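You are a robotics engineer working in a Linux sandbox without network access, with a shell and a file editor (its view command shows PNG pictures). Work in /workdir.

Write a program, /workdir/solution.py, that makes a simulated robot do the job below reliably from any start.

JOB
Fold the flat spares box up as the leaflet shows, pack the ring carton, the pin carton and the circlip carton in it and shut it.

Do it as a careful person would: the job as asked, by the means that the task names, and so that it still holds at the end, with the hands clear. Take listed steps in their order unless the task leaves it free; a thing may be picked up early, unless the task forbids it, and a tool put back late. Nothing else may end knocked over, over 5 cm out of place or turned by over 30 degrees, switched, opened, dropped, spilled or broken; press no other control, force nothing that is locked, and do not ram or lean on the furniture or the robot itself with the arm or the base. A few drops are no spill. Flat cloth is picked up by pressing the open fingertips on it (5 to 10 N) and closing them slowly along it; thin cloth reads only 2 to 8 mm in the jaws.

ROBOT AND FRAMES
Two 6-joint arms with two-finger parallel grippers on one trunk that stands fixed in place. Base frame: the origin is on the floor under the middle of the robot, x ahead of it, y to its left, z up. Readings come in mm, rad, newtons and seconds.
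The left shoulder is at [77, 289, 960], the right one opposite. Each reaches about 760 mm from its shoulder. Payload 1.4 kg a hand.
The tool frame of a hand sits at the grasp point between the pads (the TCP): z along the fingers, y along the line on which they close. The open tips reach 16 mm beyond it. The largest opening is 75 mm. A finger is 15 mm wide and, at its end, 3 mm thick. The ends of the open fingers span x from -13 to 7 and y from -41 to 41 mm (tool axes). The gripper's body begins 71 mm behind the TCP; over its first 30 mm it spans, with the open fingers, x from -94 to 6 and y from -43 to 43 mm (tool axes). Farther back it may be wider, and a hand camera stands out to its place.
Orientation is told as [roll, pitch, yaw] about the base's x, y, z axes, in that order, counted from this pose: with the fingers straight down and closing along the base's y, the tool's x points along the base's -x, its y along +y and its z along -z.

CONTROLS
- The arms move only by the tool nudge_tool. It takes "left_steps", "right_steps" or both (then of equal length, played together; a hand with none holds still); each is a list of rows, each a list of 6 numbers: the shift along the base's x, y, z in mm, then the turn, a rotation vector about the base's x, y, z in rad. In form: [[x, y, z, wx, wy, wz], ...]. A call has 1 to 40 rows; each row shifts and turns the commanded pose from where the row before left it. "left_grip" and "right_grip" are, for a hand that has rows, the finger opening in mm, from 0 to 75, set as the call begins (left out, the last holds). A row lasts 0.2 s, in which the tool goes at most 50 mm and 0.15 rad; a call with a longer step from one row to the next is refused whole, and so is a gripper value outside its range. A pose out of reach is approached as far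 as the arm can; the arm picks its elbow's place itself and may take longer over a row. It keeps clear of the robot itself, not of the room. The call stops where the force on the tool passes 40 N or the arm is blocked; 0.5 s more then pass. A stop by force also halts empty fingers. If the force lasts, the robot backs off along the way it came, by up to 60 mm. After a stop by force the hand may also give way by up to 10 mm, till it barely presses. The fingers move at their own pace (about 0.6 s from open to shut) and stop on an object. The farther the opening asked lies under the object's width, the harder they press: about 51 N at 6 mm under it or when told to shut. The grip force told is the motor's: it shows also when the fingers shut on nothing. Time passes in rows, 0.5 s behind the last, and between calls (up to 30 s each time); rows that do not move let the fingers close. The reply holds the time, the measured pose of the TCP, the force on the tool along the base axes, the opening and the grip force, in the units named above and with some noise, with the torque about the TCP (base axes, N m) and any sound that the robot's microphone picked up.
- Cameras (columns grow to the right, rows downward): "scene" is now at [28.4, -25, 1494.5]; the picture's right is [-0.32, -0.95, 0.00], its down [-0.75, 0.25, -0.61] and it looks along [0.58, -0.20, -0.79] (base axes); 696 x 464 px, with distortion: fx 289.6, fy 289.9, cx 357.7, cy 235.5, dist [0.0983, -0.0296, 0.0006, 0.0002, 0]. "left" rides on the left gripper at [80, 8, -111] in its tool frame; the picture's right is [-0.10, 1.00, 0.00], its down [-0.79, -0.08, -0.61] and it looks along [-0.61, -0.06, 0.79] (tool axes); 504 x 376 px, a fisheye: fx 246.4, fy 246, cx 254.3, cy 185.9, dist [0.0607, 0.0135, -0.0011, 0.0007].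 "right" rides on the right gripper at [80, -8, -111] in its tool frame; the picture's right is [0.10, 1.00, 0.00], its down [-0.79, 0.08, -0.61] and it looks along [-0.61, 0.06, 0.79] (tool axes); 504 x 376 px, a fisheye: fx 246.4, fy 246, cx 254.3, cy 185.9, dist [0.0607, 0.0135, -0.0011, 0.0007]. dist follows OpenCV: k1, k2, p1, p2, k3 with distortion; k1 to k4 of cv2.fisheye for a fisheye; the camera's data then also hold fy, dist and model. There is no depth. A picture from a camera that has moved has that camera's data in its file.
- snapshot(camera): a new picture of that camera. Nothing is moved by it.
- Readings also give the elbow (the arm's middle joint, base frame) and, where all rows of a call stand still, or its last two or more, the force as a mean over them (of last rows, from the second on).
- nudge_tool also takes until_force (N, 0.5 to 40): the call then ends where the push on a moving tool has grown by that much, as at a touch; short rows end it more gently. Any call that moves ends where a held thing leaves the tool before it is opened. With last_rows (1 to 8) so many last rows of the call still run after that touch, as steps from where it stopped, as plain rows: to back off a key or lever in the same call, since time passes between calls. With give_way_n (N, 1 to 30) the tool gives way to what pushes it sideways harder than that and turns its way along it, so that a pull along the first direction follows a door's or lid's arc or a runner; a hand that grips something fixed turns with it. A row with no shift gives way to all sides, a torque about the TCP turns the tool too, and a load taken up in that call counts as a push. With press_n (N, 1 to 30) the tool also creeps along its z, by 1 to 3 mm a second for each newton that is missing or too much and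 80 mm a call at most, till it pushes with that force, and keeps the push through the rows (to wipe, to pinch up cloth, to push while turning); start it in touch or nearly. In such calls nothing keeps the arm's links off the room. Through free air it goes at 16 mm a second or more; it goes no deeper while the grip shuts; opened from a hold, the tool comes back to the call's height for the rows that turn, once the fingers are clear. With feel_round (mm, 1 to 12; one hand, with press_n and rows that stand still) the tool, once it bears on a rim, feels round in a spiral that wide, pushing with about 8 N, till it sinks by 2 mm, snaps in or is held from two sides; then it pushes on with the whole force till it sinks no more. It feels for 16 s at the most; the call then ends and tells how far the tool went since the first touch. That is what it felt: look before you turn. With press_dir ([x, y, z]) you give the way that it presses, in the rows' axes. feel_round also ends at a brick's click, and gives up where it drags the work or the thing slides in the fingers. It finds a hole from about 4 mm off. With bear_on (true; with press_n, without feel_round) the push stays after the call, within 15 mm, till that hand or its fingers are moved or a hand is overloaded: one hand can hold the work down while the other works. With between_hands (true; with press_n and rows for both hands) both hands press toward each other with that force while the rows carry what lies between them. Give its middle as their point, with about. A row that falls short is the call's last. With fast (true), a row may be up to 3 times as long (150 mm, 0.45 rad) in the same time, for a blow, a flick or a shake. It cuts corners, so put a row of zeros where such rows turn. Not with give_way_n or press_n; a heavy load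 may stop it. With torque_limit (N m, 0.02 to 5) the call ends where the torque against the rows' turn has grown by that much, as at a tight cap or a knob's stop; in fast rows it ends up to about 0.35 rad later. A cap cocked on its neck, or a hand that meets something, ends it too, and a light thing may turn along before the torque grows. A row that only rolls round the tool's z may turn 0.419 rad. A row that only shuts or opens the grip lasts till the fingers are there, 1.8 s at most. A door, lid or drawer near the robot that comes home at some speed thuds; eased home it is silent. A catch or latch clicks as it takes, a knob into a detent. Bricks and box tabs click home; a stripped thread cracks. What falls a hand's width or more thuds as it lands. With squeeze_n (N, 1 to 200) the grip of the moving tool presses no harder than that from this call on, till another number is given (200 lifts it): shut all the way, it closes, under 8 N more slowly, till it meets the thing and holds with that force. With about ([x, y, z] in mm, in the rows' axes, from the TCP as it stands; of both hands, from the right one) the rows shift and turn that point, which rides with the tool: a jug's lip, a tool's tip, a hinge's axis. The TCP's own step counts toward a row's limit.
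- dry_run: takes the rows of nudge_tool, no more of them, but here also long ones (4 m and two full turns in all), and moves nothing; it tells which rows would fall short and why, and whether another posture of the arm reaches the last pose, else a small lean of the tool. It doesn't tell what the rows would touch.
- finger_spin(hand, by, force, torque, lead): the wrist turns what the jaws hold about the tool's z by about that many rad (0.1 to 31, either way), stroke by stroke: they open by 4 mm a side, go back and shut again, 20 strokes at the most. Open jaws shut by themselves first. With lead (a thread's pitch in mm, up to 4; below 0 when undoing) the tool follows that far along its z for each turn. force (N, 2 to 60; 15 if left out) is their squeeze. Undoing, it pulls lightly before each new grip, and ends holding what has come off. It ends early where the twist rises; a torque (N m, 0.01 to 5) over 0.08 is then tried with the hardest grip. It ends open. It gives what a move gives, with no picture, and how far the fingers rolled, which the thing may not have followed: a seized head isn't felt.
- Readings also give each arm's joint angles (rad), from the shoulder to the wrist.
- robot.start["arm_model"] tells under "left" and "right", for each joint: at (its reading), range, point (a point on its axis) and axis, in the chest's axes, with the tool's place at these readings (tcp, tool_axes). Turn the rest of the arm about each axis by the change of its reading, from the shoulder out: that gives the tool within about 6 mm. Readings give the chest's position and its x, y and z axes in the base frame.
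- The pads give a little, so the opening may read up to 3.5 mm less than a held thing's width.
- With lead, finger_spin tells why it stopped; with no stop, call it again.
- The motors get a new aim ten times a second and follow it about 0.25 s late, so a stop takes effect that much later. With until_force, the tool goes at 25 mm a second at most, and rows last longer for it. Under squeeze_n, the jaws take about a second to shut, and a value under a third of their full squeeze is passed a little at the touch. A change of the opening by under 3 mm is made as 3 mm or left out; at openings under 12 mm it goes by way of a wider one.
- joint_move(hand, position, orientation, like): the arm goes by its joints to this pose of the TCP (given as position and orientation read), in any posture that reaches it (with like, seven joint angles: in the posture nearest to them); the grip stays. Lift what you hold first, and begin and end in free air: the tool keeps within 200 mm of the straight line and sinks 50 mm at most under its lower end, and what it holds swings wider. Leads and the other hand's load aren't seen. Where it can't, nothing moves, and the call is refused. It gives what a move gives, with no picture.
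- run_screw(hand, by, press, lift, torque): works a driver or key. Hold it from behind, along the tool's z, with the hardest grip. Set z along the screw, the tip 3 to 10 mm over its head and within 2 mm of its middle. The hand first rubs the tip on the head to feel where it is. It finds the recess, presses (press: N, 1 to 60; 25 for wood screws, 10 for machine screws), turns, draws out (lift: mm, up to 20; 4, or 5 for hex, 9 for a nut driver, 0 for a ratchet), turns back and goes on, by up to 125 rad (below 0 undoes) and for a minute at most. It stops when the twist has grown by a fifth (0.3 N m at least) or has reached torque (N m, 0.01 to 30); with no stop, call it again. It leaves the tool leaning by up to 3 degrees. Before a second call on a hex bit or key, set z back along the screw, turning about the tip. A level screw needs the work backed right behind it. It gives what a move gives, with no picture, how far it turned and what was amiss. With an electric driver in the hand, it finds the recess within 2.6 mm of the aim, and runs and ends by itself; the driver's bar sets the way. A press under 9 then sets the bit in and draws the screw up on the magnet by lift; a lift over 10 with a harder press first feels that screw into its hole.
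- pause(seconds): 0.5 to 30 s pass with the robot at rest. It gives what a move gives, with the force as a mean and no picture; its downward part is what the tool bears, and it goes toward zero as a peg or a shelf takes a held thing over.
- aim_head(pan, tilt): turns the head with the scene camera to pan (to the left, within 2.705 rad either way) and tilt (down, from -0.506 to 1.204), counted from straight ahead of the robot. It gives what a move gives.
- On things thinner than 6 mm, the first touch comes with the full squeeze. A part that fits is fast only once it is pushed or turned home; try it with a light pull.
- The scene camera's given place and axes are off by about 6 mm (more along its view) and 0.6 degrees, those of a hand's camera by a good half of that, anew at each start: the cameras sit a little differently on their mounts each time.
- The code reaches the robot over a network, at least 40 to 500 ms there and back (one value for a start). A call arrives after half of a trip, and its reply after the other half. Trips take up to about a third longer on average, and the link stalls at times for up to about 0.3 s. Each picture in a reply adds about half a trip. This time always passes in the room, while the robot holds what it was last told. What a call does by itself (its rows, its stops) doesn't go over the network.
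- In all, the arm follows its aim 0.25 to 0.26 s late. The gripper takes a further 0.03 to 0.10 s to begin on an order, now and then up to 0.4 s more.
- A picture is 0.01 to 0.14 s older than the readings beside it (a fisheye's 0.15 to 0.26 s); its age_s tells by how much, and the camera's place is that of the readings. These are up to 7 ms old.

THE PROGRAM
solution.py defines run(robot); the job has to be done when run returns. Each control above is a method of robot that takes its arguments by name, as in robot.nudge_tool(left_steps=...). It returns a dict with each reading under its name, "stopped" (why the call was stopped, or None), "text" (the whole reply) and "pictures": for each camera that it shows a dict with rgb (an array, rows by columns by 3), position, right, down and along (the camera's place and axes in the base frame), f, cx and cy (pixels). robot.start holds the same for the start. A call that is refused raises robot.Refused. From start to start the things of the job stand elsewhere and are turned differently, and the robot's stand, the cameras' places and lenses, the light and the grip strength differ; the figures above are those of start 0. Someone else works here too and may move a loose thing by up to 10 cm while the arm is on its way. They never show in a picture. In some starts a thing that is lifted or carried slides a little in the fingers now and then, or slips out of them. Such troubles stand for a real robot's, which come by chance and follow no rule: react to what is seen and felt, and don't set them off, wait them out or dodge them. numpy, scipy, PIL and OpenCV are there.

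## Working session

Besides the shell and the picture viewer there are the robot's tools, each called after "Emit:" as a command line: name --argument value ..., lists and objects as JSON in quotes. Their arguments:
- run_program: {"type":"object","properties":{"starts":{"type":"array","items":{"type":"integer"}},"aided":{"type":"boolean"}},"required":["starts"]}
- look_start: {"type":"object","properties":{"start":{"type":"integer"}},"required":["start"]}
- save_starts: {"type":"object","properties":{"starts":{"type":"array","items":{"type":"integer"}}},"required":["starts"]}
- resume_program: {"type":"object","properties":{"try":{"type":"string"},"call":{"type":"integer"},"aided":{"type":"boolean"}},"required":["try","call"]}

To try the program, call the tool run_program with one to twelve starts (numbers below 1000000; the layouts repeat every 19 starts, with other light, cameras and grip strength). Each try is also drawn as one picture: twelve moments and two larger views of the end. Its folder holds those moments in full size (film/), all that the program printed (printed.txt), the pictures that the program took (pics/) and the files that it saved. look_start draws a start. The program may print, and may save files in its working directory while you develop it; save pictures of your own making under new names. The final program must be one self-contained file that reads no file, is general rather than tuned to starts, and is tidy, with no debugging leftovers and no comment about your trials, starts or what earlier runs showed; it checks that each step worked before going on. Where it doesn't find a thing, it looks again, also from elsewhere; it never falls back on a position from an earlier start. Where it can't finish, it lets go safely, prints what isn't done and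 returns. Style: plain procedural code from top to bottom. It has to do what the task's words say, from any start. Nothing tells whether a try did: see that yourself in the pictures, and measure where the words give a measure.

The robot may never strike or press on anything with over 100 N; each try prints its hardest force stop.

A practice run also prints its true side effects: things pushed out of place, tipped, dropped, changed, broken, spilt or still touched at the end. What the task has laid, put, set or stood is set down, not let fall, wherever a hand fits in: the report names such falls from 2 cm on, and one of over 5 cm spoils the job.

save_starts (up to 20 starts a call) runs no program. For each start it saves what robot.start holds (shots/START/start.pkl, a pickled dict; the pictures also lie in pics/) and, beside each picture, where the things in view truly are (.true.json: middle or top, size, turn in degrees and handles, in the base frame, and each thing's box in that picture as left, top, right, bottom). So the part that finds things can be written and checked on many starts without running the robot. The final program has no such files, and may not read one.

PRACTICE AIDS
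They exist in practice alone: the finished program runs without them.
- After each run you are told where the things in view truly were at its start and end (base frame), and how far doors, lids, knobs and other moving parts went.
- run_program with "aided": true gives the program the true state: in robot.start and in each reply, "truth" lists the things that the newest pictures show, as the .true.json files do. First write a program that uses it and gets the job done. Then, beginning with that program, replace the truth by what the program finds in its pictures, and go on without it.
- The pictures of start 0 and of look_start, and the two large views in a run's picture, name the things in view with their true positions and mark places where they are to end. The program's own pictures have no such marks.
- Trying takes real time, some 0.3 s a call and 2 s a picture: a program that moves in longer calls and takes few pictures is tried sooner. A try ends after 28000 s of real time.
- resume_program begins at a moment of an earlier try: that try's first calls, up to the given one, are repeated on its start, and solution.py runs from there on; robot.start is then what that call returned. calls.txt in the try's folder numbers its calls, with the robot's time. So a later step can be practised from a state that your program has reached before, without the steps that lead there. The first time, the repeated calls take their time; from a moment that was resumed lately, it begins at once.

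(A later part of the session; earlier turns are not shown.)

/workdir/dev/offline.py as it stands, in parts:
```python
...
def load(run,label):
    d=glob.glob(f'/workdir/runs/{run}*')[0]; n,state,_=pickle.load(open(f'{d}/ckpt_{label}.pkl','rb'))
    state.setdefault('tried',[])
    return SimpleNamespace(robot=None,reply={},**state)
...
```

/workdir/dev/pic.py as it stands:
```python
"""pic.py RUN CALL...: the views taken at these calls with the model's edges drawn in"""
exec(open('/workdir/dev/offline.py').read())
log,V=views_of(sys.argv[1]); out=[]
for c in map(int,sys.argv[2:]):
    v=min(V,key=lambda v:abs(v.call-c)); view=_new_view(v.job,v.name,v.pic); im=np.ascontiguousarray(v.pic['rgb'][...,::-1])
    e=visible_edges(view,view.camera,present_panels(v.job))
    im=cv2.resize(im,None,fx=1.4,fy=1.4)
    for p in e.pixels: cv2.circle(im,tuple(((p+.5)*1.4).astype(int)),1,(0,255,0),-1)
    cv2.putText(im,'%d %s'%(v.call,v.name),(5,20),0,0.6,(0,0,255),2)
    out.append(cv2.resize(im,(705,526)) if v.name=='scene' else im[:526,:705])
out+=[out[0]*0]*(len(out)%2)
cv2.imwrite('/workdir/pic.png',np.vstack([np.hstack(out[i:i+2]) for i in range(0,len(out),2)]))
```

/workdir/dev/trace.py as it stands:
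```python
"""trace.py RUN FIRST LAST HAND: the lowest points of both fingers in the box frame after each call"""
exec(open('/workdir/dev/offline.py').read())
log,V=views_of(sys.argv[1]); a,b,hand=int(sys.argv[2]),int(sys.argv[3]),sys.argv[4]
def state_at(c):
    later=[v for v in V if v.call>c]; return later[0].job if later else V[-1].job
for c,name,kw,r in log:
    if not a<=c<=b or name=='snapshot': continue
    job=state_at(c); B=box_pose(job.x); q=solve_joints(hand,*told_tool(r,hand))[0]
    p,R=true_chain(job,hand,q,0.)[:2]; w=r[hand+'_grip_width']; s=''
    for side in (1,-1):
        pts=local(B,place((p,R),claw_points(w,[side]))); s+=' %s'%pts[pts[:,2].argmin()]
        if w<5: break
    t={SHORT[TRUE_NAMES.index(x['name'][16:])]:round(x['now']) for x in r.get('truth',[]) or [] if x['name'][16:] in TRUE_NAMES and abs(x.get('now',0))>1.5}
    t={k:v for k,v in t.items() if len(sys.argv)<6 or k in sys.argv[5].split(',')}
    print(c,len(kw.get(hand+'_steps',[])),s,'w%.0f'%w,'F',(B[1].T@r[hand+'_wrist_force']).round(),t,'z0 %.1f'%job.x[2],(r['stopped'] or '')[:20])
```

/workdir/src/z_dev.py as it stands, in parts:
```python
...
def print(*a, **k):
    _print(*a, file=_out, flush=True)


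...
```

```bash
cd /workdir && ./p "" 170 | tail -30; python3 dev/trace.py 105_start80 604 618 left bk,lid,be-,be+
```

```text
== 105_start80
--- shut_box at call 595, clock 1400
 595 >> slide r at [-50. -68.  24.] from [423.  51.  30.] to [425.  45.  -0.]
 597 r 114/122 box 417 56 y31 (+6 -6 -1) s- 89 fe- 90 be- 77/83 s+ 89 be+ 88 fr 90 rim 79 in 100 bk 13/16 flp 59 w- 87/90
 605 r 109/116 box 420 48 y1 (+5 -5 -0) lid 26
 605 >> shut flap: l 0.0/0.6 at 0.0 z [   0.   -0. -100.] hold [-50. -69.] [  0.  62. -79.] var 0.0 2s
 607 r 176/188 box 420 48 y1 (+4 -3 -1)
 613 l 61/70 box 420 48 y1 (+5 -3 -0) w+ 90/87
       pushed 93% 4.6 N  be- 128 be+ 130 bk 74 lid 57 w- 84
       pushed 94% 5.6 N  be- 88 be+ 111 bk 78 w+ 85
 640 !! the box does not look as it should 
 640 r 25/93 box 421 10 y-3 (+4 +35 +4) be- 89/77 be+ 109/88MISS bk 78/88 lid 58/64 w- 85/92
 654 !! the box was not found  be- 84 bk 34 lid 39
 654 A 60/135 box 422 -15 y0 (+3 +60 +1) be- 84/77 bk 34/88MISS lid 39/64MISS w- 85/92
Traceback (most recent call last):
  File "solution.py", line 3046, in tuck_flap
  File "solution.py", line 3019, in set_lid_ajar
  File "solution.py", line 3237, in glance
  File "solution.py", line 1402, in glance
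<run_path>.Failed: the box does not look as it should
During handling of the above exception, another exception occurred:
Traceback (most recent call last):
  File "solution.py", line 2223, in try_move
  File "solution.py", line 3240, in look_again
  File "solution.py", line 1436, in look_again
  File "solution.py", line 1422, in locate_box
<run_path>.Failed: the box was not found
--- fail at call 654, clock 1515
604 0  [-116.3  354.2  281.1] [-108.4  326.8  281.1] w26 F [-1.  0. -1.] {'be-': 77, 'bk': 15, 'be+': 88, 'lid': 26} z0 741.1 
606 0  [-120.2  353.7  281.1] [-112.1  326.4  281.1] w26 F [-1. -1. -0.] {'be-': 77, 'bk': 15, 'be+': 88} z0 741.1 
608 0  [-121.1  351.1  281.1] [-112.8  323.9  281. ] w26 F [-1. -1.  0.] {'be-': 77, 'bk': 15, 'be+': 88} z0 741.0 
609 0  [-121.1  351.1  281.1] [-112.8  323.9  281. ] w26 F [-0. -1. -1.] {'be-': 77, 'bk': 15, 'be+': 88} z0 741.0 
610 0  [-121.1  351.1  281. ] [-112.8  323.9  280.9] w26 F [-1. -1.  1.] {'be-': 77, 'bk': 15, 'be+': 88} z0 741.0 
611 0  [-121.2  351.1  281. ] [-112.9  323.9  280.9] w26 F [-0. -1. -1.] {'be-': 77, 'bk': 15, 'be+': 88} z0 741.0 
612 13  [ -5.8 300.1  51.2] [ -6.5 237.   96.2] w75 F [-8. -1. -0.] {'lid': 26, 'be-': 77} z0 741.0 
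614 4  [ -0.2 275.7  26.6] [ -0.4 213.2  72.5] w75 F [0. 1. 3.] {'lid': 26, 'be-': 77, 'bk': 15} z0 741.0 
615 4  [-20.2 244.4  39.4] [-20.5 182.6  86.2] w75 F [ 7.  3. -2.] {'lid': 37, 'bk': 17, 'be-': 77} z0 741.0 
616 4  [-18.5 211.5  45.4] [-19.  149.7  92.1] w75 F [ 7.  3. -2.] {'lid': 50, 'bk': 18, 'be-': 77} z0 741.0 
617 4  [  0.2 187.1  43.4] [  0.7 124.5  89.1] w75 F [-9.  1.  1.] {'lid': 64, 'bk': 21, 'be-': 78} z0 741.0 
618 4  [ -0.9 162.8  54.5] [-2.2 99.8 99.5] w75 F [ 8.  2. -1.] {'lid': 78, 'bk': 24, 'be+': 88} z0 741.0 
```

```bash
cd /workdir && for r in 097_start62 097_start58 097_start66 095_start53 095_start44; do python3 - $r <<'EOF'
import sys,pickle,glob
log,V=pickle.load(open(f'/workdir/runs/{sys.argv[1]}/log.pkl','rb'))
import re
txt=open(f'/workdir/runs/{sys.argv[1]}/out.txt').read()
c0=int(re.search(r'(\d+) >> shut flap',txt).group(1))
out=[];cur={}
for c,name,kw,r in log:
    if c0+4<c<c0+24:
        t={x['name'][16:]:round(x['now']) for x in r.get('truth',[]) or [] if x['name'][16:] in('back wall','lid')}
        s='%s/%s'%(t.get('back wall','-'),t.get('lid','-'))
        if not out or out[-1]!=s: out.append(s)
print(sys.argv[1],' '.join(out))
EOF
done; python3 dev/trace.py 105_start80 619 626 left bk,lid,be-,be+; python3 dev/trace.py 103_start80 396 403 left;  python3 dev/trace.py 103_start80 396 403 right; sed -n '/^ 392 >>/,/^ 429 /p' runs/103_start80/out.txt | cut -c1-330 | grep '\['
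```

```text
097_start62 19/23 -/23 19/23 28/28 35/32 44/36 54/40 65/44 74/52 82/61 82/62 83/62 83/61 89/65
097_start58 20/24 -/24 20/24 28/29 37/33 46/38 55/42 67/46 74/55 81/61 83/61 84/61 90/64 90/65
097_start66 22/- -/20 22/20 29/25 33/34 41/33 51/34 61/39 72/43 80/53 86/56 87/56 90/64
095_start53 14/- -/13 23/16 31/19 34/28 46/26 57/26 68/29 81/30 90/38 90/49 90/50 90/51
095_start44 14/13 -/13 23/16 32/19 40/21 49/23 59/26 69/30 82/31 90/38 91/47 91/48 91/49 91/50
619 4  [ -7.  130.7  54.2] [-7.7 68.  99.8] w75 F [ 6.  0. -0.] {'lid': 65, 'bk': 53, 'be-': 86, 'be+': 88} z0 741.0 
620 4  [ -0.5 115.7  56. ] [-0.3 52.1 99.7] w75 F [-8.  9.  5.] {'lid': 63, 'bk': 60, 'be-': 102, 'be+': 101} z0 741.0 
621 4  [  6.7 105.1  56. ] [ 7.6 41.4 99.5] w75 F [-3. 12.  9.] {'lid': 62, 'bk': 63, 'be-': 108, 'be+': 106} z0 741.0 
622 4  [  5.8 102.   55.8] [ 7.1 38.2 99.3] w75 F [-1. 11. 11.] {'lid': 61, 'bk': 65, 'be-': 112, 'be+': 112} z0 741.0 
623 4  [ 5.4 99.5 55.3] [ 6.8 35.8 99. ] w75 F [-5. 12. 10.] {'lid': 60, 'bk': 67, 'be-': 116, 'be+': 116} z0 741.0 
624 4  [ 5.1 97.7 54.5] [ 6.2 34.2 98.9] w75 F [-4. 11. 10.] {'lid': 60, 'bk': 68, 'be-': 120, 'be+': 120} z0 741.0 
625 4  [ 4.8 95.9 54.1] [ 5.9 32.4 98.5] w75 F [-1.  8.  9.] {'lid': 59, 'bk': 70, 'be-': 123, 'be+': 123} z0 741.0 
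626 4  [ 4.8 94.  54. ] [ 6.  30.5 98.4] w75 F [ 0.  9. 10.] {'lid': 58, 'bk': 71, 'be-': 126, 'be+': 127} z0 741.0 
396 9  [-62.7 304.9  57.8] [-62.7 265.3  88.7] w48 F [ 1. -1.  2.] {} z0 740.5 
398 4  [-52.2 274.1  27.8] [-53.  234.9  59.1] w48 F [-1.  1.  2.] {} z0 740.5 
399 9  [-41.9 205.4  82.5] [-42.6 166.5 114.2] w48 F [3. 3. 1.] {} z0 740.5 
400 9  [-44.7 189.6  94.4] w2 F [-3. -1. -0.] {} z0 740.5 
401 30  [-44.1 110.3 150.4] w2 F [ 2. -0.  2.] {} z0 740.5 stopped in row 22 (r
402 2  [-44.1 112.4 149.1] w2 F [ 1. -1.  3.] {} z0 740.5 
403 3  [-44.3 130.4 147.8] [-44.6  89.9 150.3] w38 F [ 3. -1.  2.] {} z0 740.5 
396 0  [-35.  16.   0.] w0 F [-1. -3. 19.] {} z0 740.5 
398 0  [-34.9  16.5   0.1] w0 F [-1. -2. 18.] {} z0 740.5 
399 0  [-35.   16.6   0.1] w0 F [-1. -2. 19.] {} z0 740.5 
400 0  [-35.   16.7   0.1] w0 F [-1. -2. 18.] {} z0 740.5 
401 0  [-33.4  22.1   4.9] w0 F [1. 1. 1.] {} z0 740.5 stopped in row 22 (r
402 0  [-33.6  22.4   5.7] w0 F [2. 2. 0.] {} z0 740.5 
403 0  [-33.7  22.3   5.6] w0 F [1. 2. 1.] {} z0 740.5 
 392 >> grip lid: l 0.4/2.3 at [-40 234] z [ 26. -59. -76.] hold [-32.  20.] [  0.  41. -91.] var 0.0 1s
   [401] stopped in row 22 (right hand): the force on the tool passed its limit at 40 N (the readings are from after the stop); the commanded pose is now the measured one
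 413 >> grip lid: l 0.8/3.2 at [-40 234] z [ 26. -50. -83.] hold [-64.  40.] [  4.  60. -80.] var 0.5 1s
   [414] right hand out of reach, approached as far as the arm can: row 2 (row 2: joint 4 at its end (1 is at the shoulder); short by 30.0 mm and 0.087 rad)
```

```bash
cd /workdir && sed -n '1,56p;88,277p' src/k_walls.py; sed -n '/^def stroke_stages/,/^def push_along/p' src/i_fold.py | head -5; sed -n '150,270p' src/i_fold.py
```

```text
# ---------------------------------------------------------------- walls and ears

FLAT_STANDS = [(420, 50, 0)]  # x, y and yaw (degrees) at which the hands get at the flat box well


def pry_move(crease, panel, spots, tops, attempt):
    """tops are the tilts (degrees) to which the hand may go, the best first."""
    return SimpleNamespace(planner=plan_pry, player=pry_edge, liked=FLAT_STANDS, fair=3.3, crease=crease, panel=panel,
                           spots=np.array(spots, float), tops=np.array(tops) * DEG, squeeze=(9, 8, 12)[attempt % 3])


def lift_move(crease, panel, spots, rise, giving=None, stride=10):
    return SimpleNamespace(planner=plan_lift, player=lift_edge, liked=FLAT_STANDS, fair=3.5, support="floor",
                           crease=crease, panel=panel, spots=np.array(spots, float), rise=rise * DEG,
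                           giving=giving or {}, stride=stride)


def stroke_move(panel, keys, pushes, spots, depth, by_tip=0, stride=24, thrust=0, extra=1.2, back=0.25, rise=0):
    """keys are the crease angles that the stroke passes, pushes the forces there."""
    return SimpleNamespace(planner=plan_stroke, player=play_stroke, liked=FLAT_STANDS, fair=3.5, support="floor",
                           panel=panel, keys=keys, pushes=pushes, spots=np.array(spots, float),
                           outward=np.sign(spots[0][0]) * EX, depth=depth, by_tip=by_tip, stride=stride,
                           thrust=thrust, extra=extra, back=back, rise=rise)


def side_move(job, s, attempt=0):
    name = "side" + TAG[s]
    now, spots = fold(job, name), [(s * 144.6, v) for v in (0, -45, 45)]
    if now < 3 * DEG:
        return pry_move(name, name, [(s * 144.6, v) for v in (0, -35, 35)], [36, 24], attempt)
    if now < 28 * DEG:
        return lift_move(name, name, spots, 68)
    return stroke_move(name, [{name: now}, {name: 135 * DEG}], [3, 3.4], spots, 11, stride=18, thrust=1, extra=2.2, rise=35)


def raise_sides(job):
    for s in sorted(TAG, key=lambda s: plan_pry(job, side_move(job, s)).total):
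        name, misses = "side" + TAG[s], 0
        while fold(job, name) < 70 * DEG:
            if misses > 7:
                raise Failed("a side wall does not stand up")
            before = fold(job, name)
            try_move(job, side_move(job, s, misses), misses)
            misses += fold(job, name) < before + 5 * DEG


def ear_move(job, end, s, attempt):
    name, wall = end + " ear" + TAG[s], "side" + TAG[s]
    now, upright = fold(job, name), fold(job, wall)
    keys = [{name: now, wall: upright},
            {name: now + 20 * DEG, wall: max(upright, 88 * DEG) if now < 40 * DEG else upright},
            {name: max(90 * DEG, now + 25 * DEG), wall: upright},
            {name: min(132 + 10 * attempt, 150) * DEG, wall: upright - 5 * DEG}]
    return stroke_move(name, keys, [0.9] * 4, [(s * 141, 114.3 * (1 if end == "back" else -1))], 27, by_tip=3, back=0.3)


    return pry_move("rim", "inner", spots, [30, 22], attempt)


def raise_front(job):
    misses = 0
    while fold(job, "front") < 24 * DEG:
        if misses > 9:
            raise Failed("the front wall does not come up")
        before = front_edge_height(job)
        try_move(job, front_move(job, misses), misses)
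        misses += front_edge_height(job) < before + 3


# ---------------------------------------------------------------- rolling the inner wall over

ROLL_OPENING = 66.0


def roll_track(job, stages, sizes, u):
    """The track on which a fingertip curls the inner front wall over."""
    poses = [stage[INDEX["inner"]] for stage in stages]
    normals = np.array([pose[1][:, 2] for pose in poses])
    points = np.array([place(pose, [u, -149, -HALF_CARD]) for pose in poses])
    back = np.clip(normals @ box_pose(job.x)[1][:, 1], 0, 1)[:, None]
    return SimpleNamespace(points=points - normals * back * (2.5 + 3 * back ** 4), normals=normals,
                           forces=sizes[:, None] * normals, steering=0.1)


def plan_roll(job, move):
    inward = box_pose(job.x)[1][:, 1]
    stages, sizes = stroke_stages(job, move, 6)
    choices = tool_choices(heading_of(inward), [0], np.arange(-45, 46, 7.5), [90, 270], False)
    tips = lowest_point(choices) * [1, 0, 1] + np.sign(choices[:, :, 1] @ inward)[:, None] * EY * ROLL_OPENING / 2
    tips[np.abs(choices[:, 2, 0]) < 0.01, 0] = TIP[0]
    options = []
    for u in (0, -12, 12):
        track = roll_track(job, stages, sizes, u)
        points = np.vstack([track.points, in_box(job, [[u, -32, 52], [u, -46, 6], [0, -34, 74]])])
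        forces = np.vstack([track.forces, np.outer([-14, -4, 0], EZ)])
        rots = np.repeat(choices[:, None], len(points), 1)
        positions = points - np.einsum("nkij,nj->nki", rots, tips)
        for hand in HANDS:
            rated = path_costs(job, hand, positions, rots, ROLL_OPENING, stages, forces, ["inner", "rim"], FINGER_SIDE != 0)
            rated.costs += 5 * (1 + choices[rated.keep, 2, 2]) + 0.01 * abs(u)
            options += [SimpleNamespace(hand=hand, cost=rated.costs[i], balls=rated.balls[i], aimed=rated.aimed[i],
                                        rot=choices[rated.keep[i]], tip=tips[rated.keep[i]], at=u,
                                        points=track.points, forces=track.forces) for i in best_few(rated, 5)]
    return pair_up(job, options, "floor", stages)


def box_tip(job, plan):
    return local(box_pose(job.x), tip_place(job, plan.hand, plan.tip))


def lean_on(job, plan, point, force, rows=5):
    """Takes the plan's tip to a point, while its push changes to force (both in the box frame)."""
    forces = np.linspace(plan.force, box_pose(job.x)[1] @ force, rows + 1)[1:]
    points = np.linspace(tip_place(job, plan.hand, plan.tip), in_box(job, point), rows + 1)[1:]
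    plan.force = forces[-1]
    through(job, plan.hand, points, plan.rot, plan.tip, forces, forces)


def capture_ears(job, plan):
    """Eases and presses the inner wall by turns till it has drawn the side walls in and slips past the ears.

    The finger bears near the rim, which makes the crease under the rim give before the one beyond it.
    """
    pull = 2.0
    for _ in range(8):
        _, ahead, height = box_tip(job, plan)
        if height < 43:
            return
        if ahead < -53:
            lean_on(job, plan, [plan.at, ahead, 68], [0, 0, 0], 3)
        lean_on(job, plan, [plan.at, -46, min(height + 8, 64)], [0, 0.9, -1.6], 4)
        wait(job, 1)
        lean_on(job, plan, [plan.at, -44, min(height, 58)], [0, 0, -8], 3)
        lean_on(job, plan, [plan.at, -46, min(height, 55) - 3], [0, -pull, -18], 3)
        for _ in range(3):
            if box_tip(job, plan)[2] > 43:
                wait(job, 4)
        pull = np.clip(pull + 0.15 * (box_tip(job, plan)[1] + 48), 0.5, 4)
    raise Failed("the inner wall does not go down")


def pinch_rolled(job, plan):
    """Draws the inner wall toward the front wall with the jaws, slides down to their feet and pinches them.

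    Tells whether they have come together.
    """
    hand, arm, middle = plan.hand, job.arms[plan.hand], plan.tip * [1, 0, 1]
    lean_on(job, plan, [plan.at, -47, 28], [0, -3, -4.5])
    arm.gripping = True
    stages = [(20, 25, -63, 24, -3, -4), (24, 25, -61, 12, -1, -6), (24, 25, -61, 3, -1, -6)]
    stages += [(0, squeeze, -68, 3, 0, -3 if squeeze < 40 else -1) for squeeze in (35, 50, 50, 50)]
    for opening, squeeze, ahead, height, pull, press in stages:
        path = line(tool_pose(job, hand), at_tip(in_box(job, [plan.at, ahead, height]), plan.rot, middle), tip=middle, rows=5)
        force = box_pose(job.x)[1] @ [0, pull, press]
        follow(job, {hand: path}, {hand: opening}, rest=3, pushes={hand: np.linspace(plan.force, force, 6)[1:]},
               squeeze_n=squeeze)
        plan.force = force
        if arm.opening < 13:
            return arm.opening > 5
    return False


def press_tabs(job, hand, rot):
    """Presses on the rim till both tabs have clicked home."""
    plan = SimpleNamespace(hand=hand, rot=rot, tip=lowest_point(rot), force=np.zeros(3))
    slide(job, hand, at_tip(in_box(job, [0, -67, 79]), rot, plan.tip), 12, grip=0, tip=plan.tip, rest=2)
    glance(job, hand)
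    if job.arms[hand].opening > 3:
        raise Failed("the inner wall has sprung open")
    for u in (0, -25, 25):
        lean_on(job, plan, [u, -67.5, 62], [0, 0, 0])
        lean_on(job, plan, [u, -67.5, 56], [0, 0, 0], 2)
        for force in (3, 8, 14, 20):
            lean_on(job, plan, [u, -67.5, 50], [0, 0, -force])
            if job.clicks >= 2 and force > 3:
                break
        lean_on(job, plan, [u, -67.5, 52], [0, 0, 0])
        lean_on(job, plan, [u, -67.5, 72], [0, 0, 0])
        if job.clicks >= 2:
            break
    glance(job, hand)
    job.locked = job.clicks >= 2 and fold(job, "front") > 84 * DEG


def roll_over(job, move, plan):
    """Curls the inner wall over with one finger of the open hand, pinches it against the front wall and locks it."""
    hand, rot, tip = plan.hand, plan.rot, plan.tip
    take_hold(job, plan)
    for last in (False, True):
        move.keys[0] = {name: fold(job, name) for name in move.keys[0]}
        track, inward = roll_track(job, *stroke_stages(job, move, 30), plan.at), box_pose(job.x)[1][:, 1]
        overhang = (track.points[0] - place(present_panels(job)[INDEX["inner"]], [plan.at, -170.6, 0])) @ inward
        behind = track.points[0] - (14 + max(overhang, 0)) * inward
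        if not last:
            travel(job, hand, at_tip(behind + 26 * EZ, rot, tip), ROLL_OPENING)
            glance(job, hand)
    through(job, hand, [behind + 16 * EZ, behind + 7 * EZ, *np.linspace(behind, track.points[0], 4)], rot, tip)
    expect(job, "front", 55 * DEG, 25 * DEG)
    expect_curl(job, 50 * DEG, 35 * DEG)
    doubt(job, [INDEX[name] for name in ("side-", "side+", "front ear-", "front ear+")], 10 * DEG)
    plan.force = push_along(job, plan, track, 14, 1, 16)[1]
    capture_ears(job, plan)
    caught = pinch_rolled(job, plan)
    open_jaws(job, hand, WIDE)
    if not caught:
        raise Failed("the inner wall was not caught")
    for name, angle in (("front", 90), ("rim", 78), ("inner", 101), ("side-", 88.5), ("side+", 88.5),
                        ("front ear-", 90), ("front ear+", 90)):
        expect(job, name, angle * DEG, 2 * DEG)
    stand_off(job, hand, 76)
    press_tabs(job, hand, rot)


def roll_move(job):
    names = ("front", "rim", "inner")
    keys = [{name: fold(job, name) for name in names}]
    keys += [{name: max(angle * DEG, fold(job, name)) for name, angle in zip(names, angles)}
             for angles in ((90, 6, 5), (94, 30, 14), (94, 58, 20))]
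    return SimpleNamespace(planner=plan_roll, player=roll_over, liked=FLAT_STANDS, fair=3.5, panel="inner", keys=keys,
                           pushes=[0.5, 2.6, 5.9, 7.8])


def lock_front(job):
    job.clicks = 0
    for attempt in range(6):
        square_sides(job, 66 * DEG)
        raise_front(job)
        try_move(job, roll_move(job), attempt)
        if job.locked:
            return
    raise Failed("the inner wall's tabs have not clicked home")


def back_ear_move(job, s):
    name = "back ear" + TAG[s]
    keys = [{name: fold(job, name)}, {name: 110 * DEG}, {name: 155 * DEG}]
    return stroke_move(name, keys, [0.4, 0.9, 1], [(s * 141, 110.3)], 20, back=0.2)


def square_back_ears(job):
    for s in TAG:
        for attempt in range(2):
            if fold(job, "back ear" + TAG[s]) < 84 * DEG:
                try_move(job, back_ear_move(job, s), attempt)


def stroke_stages(job, stroke, count):
    """The panels' poses at even steps of a stroke, and the size of its push at each."""
    angles = np.array([list(key.values()) for key in stroke.keys])
    length = np.r_[0, np.cumsum(np.abs(np.diff(angles, axis=0)).max(1) + 1e-6)]
    steps = np.linspace(0, length[-1], count)
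    wait(job, 2)
    back = between(arc.points, reached * np.array([1, 0.9, 0.75, 0.6]))
    out = unit(arc.ways[0] * [1, 1, 0])
    leaving = [*back[:2], back[2] + 2 * out, back[3] + 9 * out, back[3] + 12 * out + 12 * EZ, back[3] + 12 * out + 28 * EZ]
    fading = np.outer([0.55, 0.25, 0, 0, 0, 0], force)
    through(job, hand, leaving, rot, tip, fading, fading, free=True)
    expect(job, lift.crease, max(angles[0], 0.6 * np.interp(reached, np.arange(13), angles) - 0.06), 14 * DEG)
    doubt(job, set(PANELS[INDEX[lift.panel]].line) - {INDEX[lift.crease]}, 2 * DEG)
    glance(job, hand)


def touch_positions(rots, points, edge_point, outward, push, depth):
    """Tool positions at which the finger (its points) reaches depth past a panel's edge and just touches it,
    and how far from its end it touches."""
    along = np.cross(outward, push)
    axis = rots[..., 2] - (rots[..., 2] @ along)[:, None] * along
    inward = np.where((axis @ push < 0)[:, None], unit(axis), -outward)
    sideways = np.cross(along, -inward)
    cloud = turned(rots, points)
    deep, lead = np.einsum("cnj,cj->cn", cloud, inward), np.einsum("cnj,cj->cn", cloud, sideways)
    deepest = deep.max(1)
    counted = deep > deepest[:, None] - depth
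    lead = np.where(counted, lead, -np.inf)
    near = np.exp((lead - lead.max(1, keepdims=True)) / 0.7)
    middle = (near * (cloud @ along)).sum(1) / near.sum(1)
    short = deepest - (near * deep).sum(1) / near.sum(1)
    return (edge_point + inward * (depth - deepest)[:, None] - sideways * (lead.max(1) + HALF_CARD)[:, None]
            - along * middle[:, None]), short


def stroke_stages(job, stroke, count):
    """The panels' poses at even steps of a stroke, and the size of its push at each."""
    angles = np.array([list(key.values()) for key in stroke.keys])
    length = np.r_[0, np.cumsum(np.abs(np.diff(angles, axis=0)).max(1) + 1e-6)]
    steps = np.linspace(0, length[-1], count)
    stages = [folded(job, {name: np.interp(s, length, angles[:, k]) for k, name in enumerate(stroke.keys[0])})
              for s in steps]
    return stages, np.interp(steps, length, stroke.pushes)


def stroke_path(job, stroke, spot, rots, points, stages, sizes):
    """Tool positions and forces (candidate, stage) of a push on a panel."""
    positions, forces, shorts = [], [], []
    for poses, size in zip(stages, sizes):
        origin, axes = poses[INDEX[stroke.panel]]
        outward, push = axes @ stroke.outward, axes[:, 2]
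        position, short = touch_positions(rots, points, place((origin, axes), [*spot, 0]), outward, push, stroke.depth)
        low = position[:, 2] + turned(rots, points[points[:, 2] == 16])[..., 2].min(1) - table_height(job)
        positions.append(position + np.maximum(4 - low, 0)[:, None] * EZ)
        slant = -(rots[..., 2] @ push) / np.maximum(-(rots[..., 2] @ outward) - 0.15, 0.01)
        forces.append(size * (push - np.clip(slant + 0.3, 0, stroke.thrust)[:, None] * outward))
        shorts.append(short)
    return np.stack(positions, 1), np.stack(forces, 1), np.stack(shorts, 1)


def entry_shift(stroke, stages, rots):
    """From where the finger first touches to where it waits, clear of the panel."""
    push = stages[0][INDEX[stroke.panel]][1][:, 2]
    across = push - (rots[..., 2] @ push)[..., None] * rots[..., 2]
    return -9 * unit(across * [1, 1, 0])


def plan_stroke(job, stroke):
    stages, sizes = stroke_stages(job, stroke, 5)
    normals = np.array([poses[INDEX[stroke.panel]][1][:, 2] for poses in stages])
    choices = tool_choices(heading_of(normals.sum(0)), np.arange(-42, 43, 14), np.arange(-42, 43, 14), np.arange(0, 360, 30))
    points = claw_points(0)[::3]
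    options = []
    for spot in stroke.spots:
        contacts = np.array([place(poses[INDEX[stroke.panel]], [*spot, 0]) for poses in stages])
        for hand in HANDS:
            near = choices[motor_joints(job, hand, contacts[2] - choices @ TIP, choices)[1] > -0.15]
            if len(near) == 0:
                continue
            positions, forces, shorts = stroke_path(job, stroke, spot, near, points, stages, sizes)
            waiting = positions[:, :1] + entry_shift(stroke, stages, near)[:, None] + 25 * EZ
            rated = path_costs(job, hand, np.concatenate([waiting, positions], 1),
                               np.repeat(near[:, None], len(stages) + 1, 1), 0, stages[:1] + stages,
                               np.concatenate([0 * waiting, forces], 1), [stroke.panel], FINGER_SIDE != 0)
            near, positions, forces = near[rated.keep], positions[rated.keep], forces[rated.keep]
            reach = np.linalg.norm(positions + (near @ TIP)[:, None] - contacts, axis=-1)
            rated.costs += (1.5 * (1 + near[:, 2, 2]) + 0.12 * ((reach / stroke.depth - 1) ** 2).sum(1)
                            + 2 * np.maximum(-(near[:, :, 2] @ normals[:2].T) - 0.85, 0).sum(1)
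                            + stroke.by_tip * (shorts[rated.keep, :2].mean(1) / stroke.depth
                                               + 3.3 * np.maximum(-(near[:, :, 2] @ normals[0]) - 0.25, 0)))
            options += [SimpleNamespace(hand=hand, cost=rated.costs[i], balls=rated.balls[i], aimed=rated.aimed[i],
                                        rot=near[i], tip=np.zeros(3), at=spot, points=contacts, forces=forces[i])
                        for i in best_few(rated, 6)]
    return pair_up(job, options, stroke.support, stages)


def play_stroke(job, stroke, plan):
    """Pushes a panel round with the shut fingers, holds it till the crease has set, and lets it come back."""
    hand, rot = plan.hand, plan.rot
    take_hold(job, plan)
    for last in (False, True):
        stages, sizes = stroke_stages(job, stroke, 20)
        positions, forces, _ = (a[0] for a in stroke_path(job, stroke, plan.at, rot[None], claw_points(0), stages, sizes))
        waiting = positions[0] + entry_shift(stroke, stages, rot)
        if not last:
            travel(job, hand, (waiting + 25 * EZ, rot), 0)
            glance(job, hand)
    normals = np.array([poses[INDEX[stroke.panel]][1][:, 2] for poses in stages])
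    forces *= np.minimum(np.arange(1, len(stages) + 1) / 3, 1)[:, None]
    through(job, hand, [waiting + 22 * EZ, waiting + 12 * EZ, waiting + 4 * EZ, waiting, positions[0]], rot, plan.tip)
    track = SimpleNamespace(points=positions, forces=forces, normals=normals, steering=0.08)
    reached, force = push_along(job, plan, track, stroke.stride, stroke.extra, 14)
    wait(job, 4)
    back = np.linspace(reached, stroke.back * reached, 10)[1:]
    fading = (force @ between(normals, reached)) * np.linspace(0.7, -0.3, len(back)).clip(0)
    points = between(positions, back) + np.outer(np.linspace(0, stroke.rise, len(back)), EZ)
    leaving = points[-1] - 5 * between(normals, back[-1]) * [1, 1, 0]
    fading = np.vstack([fading[:, None] * between(normals, back), np.zeros((3, 3))])
    through(job, hand, [*points, leaving, leaving + 12 * EZ, leaving + 26 * EZ], rot, plan.tip, fading, fading, free=True)
    held = np.interp(reached, np.arange(len(stages)), [crease_angle(poses, INDEX[stroke.panel]) for poses in stages])
    expect(job, stroke.panel, max(fold(job, stroke.panel), KEPT_SHARE * held), 18 * DEG)
    doubt(job, PANELS[INDEX[stroke.panel]].line[:-1], 7 * DEG)
    doubt(job, [k for k, panel in enumerate(PANELS) if panel.parent == INDEX[stroke.panel]], 10 * DEG)
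    glance(job, hand)
```

```bash
cd /workdir && for d in runs/095_* runs/097_* runs/103_*; do echo -n "$(basename $d): "; sed -n '/--- square_back/,/--- raise_back/p' $d/out.txt | grep -E ">> stroke|pushed| be[-+] " | sed -E 's/.*>> stroke back (ear.): (.) .*z (\[[^]]*\]) hold.*/| \1 \2 \3/; s/ +pushed ([0-9]+%) [0-9.]+ N/\1/; s/^ *[0-9]+ [lrA] .*\) //' | grep -oE "^\|.*|^[0-9]+%|be[-+] [0-9/]+" | tr -d '\n' | sed 's/be/ be/g; s/\. */ /g; s/\[ */[/g'; echo; done | cut -c1-260
```

```text
095_start38: | ear- l [21 -12 -97 ]98% be- 153 be- 91/87| ear+ l [11 -22 -97 ]98% be+ 155 be+ 92
095_start40: | ear- l [-10 -22 -97 ]98% be- 156 be- 92/87| ear+ l [0 -0 -100 ]100% be+ 158 be+ 94/91
095_start42: | ear- l [-10 -22 -97 ]100% be- 156 be- 92| ear+ l [10 -22 -97 ]99% be+ 152 be+ 90
095_start44: | ear- l [-10 -22 -97 ]99% be- 155 be- 92| ear+ l [10 -22 -97 ]99% be+ 155 be+ 92
095_start48: | ear- l [-10 -22 -97 ]100% be- 157 be- 92/85| ear+ l [11 -21 -97 ] be- 92/8698% be+ 153 be+ 90/94
095_start49: | ear- l [-10 -22 -97 ]99% be- 154 be- 92/89| ear+ l [11 -22 -97 ]100% be+ 155 be+ 92
095_start50: | ear- l [0 -0 -100 ]97% be- 150 be- 88
095_start53: | ear- l [12 -32 -94 ]99% be- 154 be- 90| ear+ l [0 -0 -100 ]98% be+ 151 be+ 90
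095_start54: | ear- l [-10 -22 -97 ]100% be- 156 be- 92| ear+ l [0 -0 -100 ]100% be+ 153 be+ 91/88
095_start56: | ear- l [11 -32 -94 ]98% be- 154 be- 91| ear+ l [10 -22 -97 ]99% be+ 155 be+ 92/88
097_start58: | ear+ l [11 -22 -97 ]100% be+ 157 be+ 93/101
097_start60: | ear- l [-10 -22 -97 ]99% be- 156 be- 91/87| ear+ l [-0 -0 -100 ]100% be+ 154 be+ 92/86
097_start62: | ear+ l [22 -41 -88 ]99% be+ 153 be+ 90
097_start64: | ear- l [21 -11 -97 ]100% be- 155 be- 92| ear+ l [0 -0 -100 ]97% be+ 151 be+ 90
097_start65: | ear- l [-11 -22 -97 ]100% be- 156 be- 93/90| ear+ l [0 -0 -100 ]98% be+ 153 be+ 90/87
097_start66: | ear- l [-10 -22 -97 ]99% be- 152 be- 89| ear+ l [-12 -32 -94 ]99% be+ 154 be+ 91
097_start67: | ear- l [12 -32 -94 ]99% be- 151 be- 89| ear+ l [11 -22 -97 ]100% be+ 158 be+ 93
097_start70: | ear- l [0 -0 -100 ]99% be- 152 be- 89/86| ear+ l [11 -22 -97 ]99% be+ 156 be+ 93
097_start71: 
097_start74: | ear- l [21 -11 -97 ]97% be- 150 be- 89| ear+ l [-12 -32 -94 ]100% be+ 153 be+ 90/18| ear+ l [-1 -24 -97 ] be+ 90/1998% be+ 150 be+ 90
103_start75: | ear- l [-11 -22 -97 ]99%| ear+ l [11 -22 -97 ]99%
103_start76: | ear- l [-10 -22 -97 ]98%| ear+ l [11 -22 -97 ]100%
103_start77: | ear- l [-10 -22 -97 ]98%| ear+ l [0 -0 -100 ]100%
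103_start78: | ear- l [12 -31 -94 ]98%| ear+ l [11 -22 -97 ]98%
103_start79: 
103_start80: | ear- l [-10 -22 -97 ]64%| ear- l [12 -32 -94 ]58%| ear+ l [11 -21 -97 ]68%| ear+ l [-12 -31 -94 ]98%
103_start81: | ear- r [-12 -21 -97 ]98%| ear+ r [-14 -31 -94 ]99%
103_start82: | ear- l [-10 -22 -97 ]98%| ear+ l [11 -21 -97 ]100%
103_start83: | ear- l [-10 -22 -97 ]99%| ear+ l [0 -0 -100 ]100%
103_start84: | ear- l [-20 -42 -88 ]99%| ear+ l [11 -21 -97 ]99%
103_start85: | ear- l [-10 -22 -97 ]100%| ear+ l [32 -10 -94 ]99%
103_start86: | ear- l [-11 -22 -97 ]100%| ear+ l [11 -22 -97 ]99%
```

```bash
cd /workdir && python3 dev/trace.py 103_start80 328 370 left | cut -c1-80; echo; python3 dev/trace.py 103_start82 $(grep -m1 -A1 "square_back" runs/103_start82/out.txt | tail -1 | awk '{print $1+5, $1+16}') left | cut -c1-80; python3 dev/pic.py 103_start80 329 334 336 358
```

```text
328 16  [-25.1  68.7  91.7] w0 F [0. 2. 3.] {} z0 741.1 
330 5  [-29.4  66.8  57.6] w0 F [-5.  2.  2.] {} z0 741.0 
331 4  [-25.3  38.4  58.4] w0 F [-5.  3.  2.] {} z0 741.0 
332 0  [-23.7  37.4  59. ] w0 F [-5.  3.  1.] {} z0 741.0 
333 12  [-23.4  67.3  87.7] w0 F [ 0. -1. -3.] {} z0 741.0 
337 10  [-37.4  73.9  78.1] w0 F [ 6. -1. -2.] {} z0 740.8 
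339 5  [-41.3  66.2  50.1] w0 F [-5.  1.  1.] {} z0 740.8 
340 4  [-40.8  40.2  51.5] w0 F [-1.  2.  1.] {} z0 740.8 
341 0  [-40.2  40.1  51.3] w0 F [-0.  1.  0.] {} z0 740.8 
342 12  [-37.1  66.8  76.7] w0 F [-1. -1. -3.] {} z0 740.8 
346 14  [-75.2 280.4 300.4] w0 F [ 0. -0. -4.] {} z0 740.8 
347 0  [-78.6 281.1 300.3] w0 F [-0. -1. -3.] {} z0 740.8 
348 0  [-78.4 281.2 300.7] w0 F [ 0. -0. -3.] {} z0 740.8 
349 0  [-78.3 281.3 300.9] w0 F [-0. -1. -3.] {} z0 740.8 
350 15  [64.1 82.5 74. ] w0 F [-3.  2.  2.] {} z0 740.8 
352 5  [59.5 79.  42.8] w0 F [-2.  1.  3.] {} z0 740.7 
353 4  [53.2 53.6 43.5] w0 F [-7.  3.  0.] {} z0 740.7 
354 0  [53.  52.6 43. ] w0 F [-7.  2.  1.] {} z0 740.7 
355 12  [54.8 81.3 64.2] w0 F [ 0. -1. -3.] {} z0 740.7 
359 14  [-85.7 284.  295.2] w0 F [5. 1. 4.] {} z0 740.6 
360 0  [-87.3 283.5 294.5] w0 F [4. 0. 3.] {} z0 740.6 
361 0  [-87.6 283.6 294.3] w0 F [4. 1. 3.] {} z0 740.6 
362 0  [-87.8 283.7 294.1] w0 F [4. 0. 3.] {} z0 740.6 
363 23  [76.5 92.4 66. ] w0 F [-7.  0.  1.] {} z0 740.6 
365 5  [72.4 88.5 36.6] w0 F [ 6. -1.  0.] {} z0 740.6 
366 4  [66.5 65.8 32.3] w0 F [-1.  2. -0.] {} z0 740.6 
367 4  [67.3 44.6 33.4] w0 F [-10.   4.   1.] {} z0 740.6 
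368 4  [71.4 42.1 33.5] w0 F [-10.   3.   0.] {} z0 740.6 
369 0  [71.8 41.9 33.6] w0 F [-11.   4.   2.] {} z0 740.6 
370 12  [61.8 91.2 56.2] w0 F [ 1. -1. -3.] {} z0 740.6 

329 5  [-64.6  94.9  24.6] w0 F [-6.  2.  1.] {} z0 741.4 
330 4  [-59.   69.4  26.6] w0 F [-6.  3.  2.] {} z0 741.4 
331 4  [-62.7  48.4  27. ] w0 F [ 7. -1. -3.] {} z0 741.4 
332 4  [-73.5  40.   26.8] w0 F [ 7. -1. -2.] {} z0 741.4 
333 0  [-73.7  39.7  26.7] w0 F [ 6. -1. -3.] {} z0 741.4 
334 12  [-53.8  88.   53.1] w0 F [-2. -2. -3.] {} z0 741.4 
338 19  [-120.8  339.8  280. ] w0 F [-0. -2. -4.] {} z0 741.0 
339 0  [-122.4  340.5  280.3] w0 F [ 0. -2. -4.] {} z0 741.0 
```

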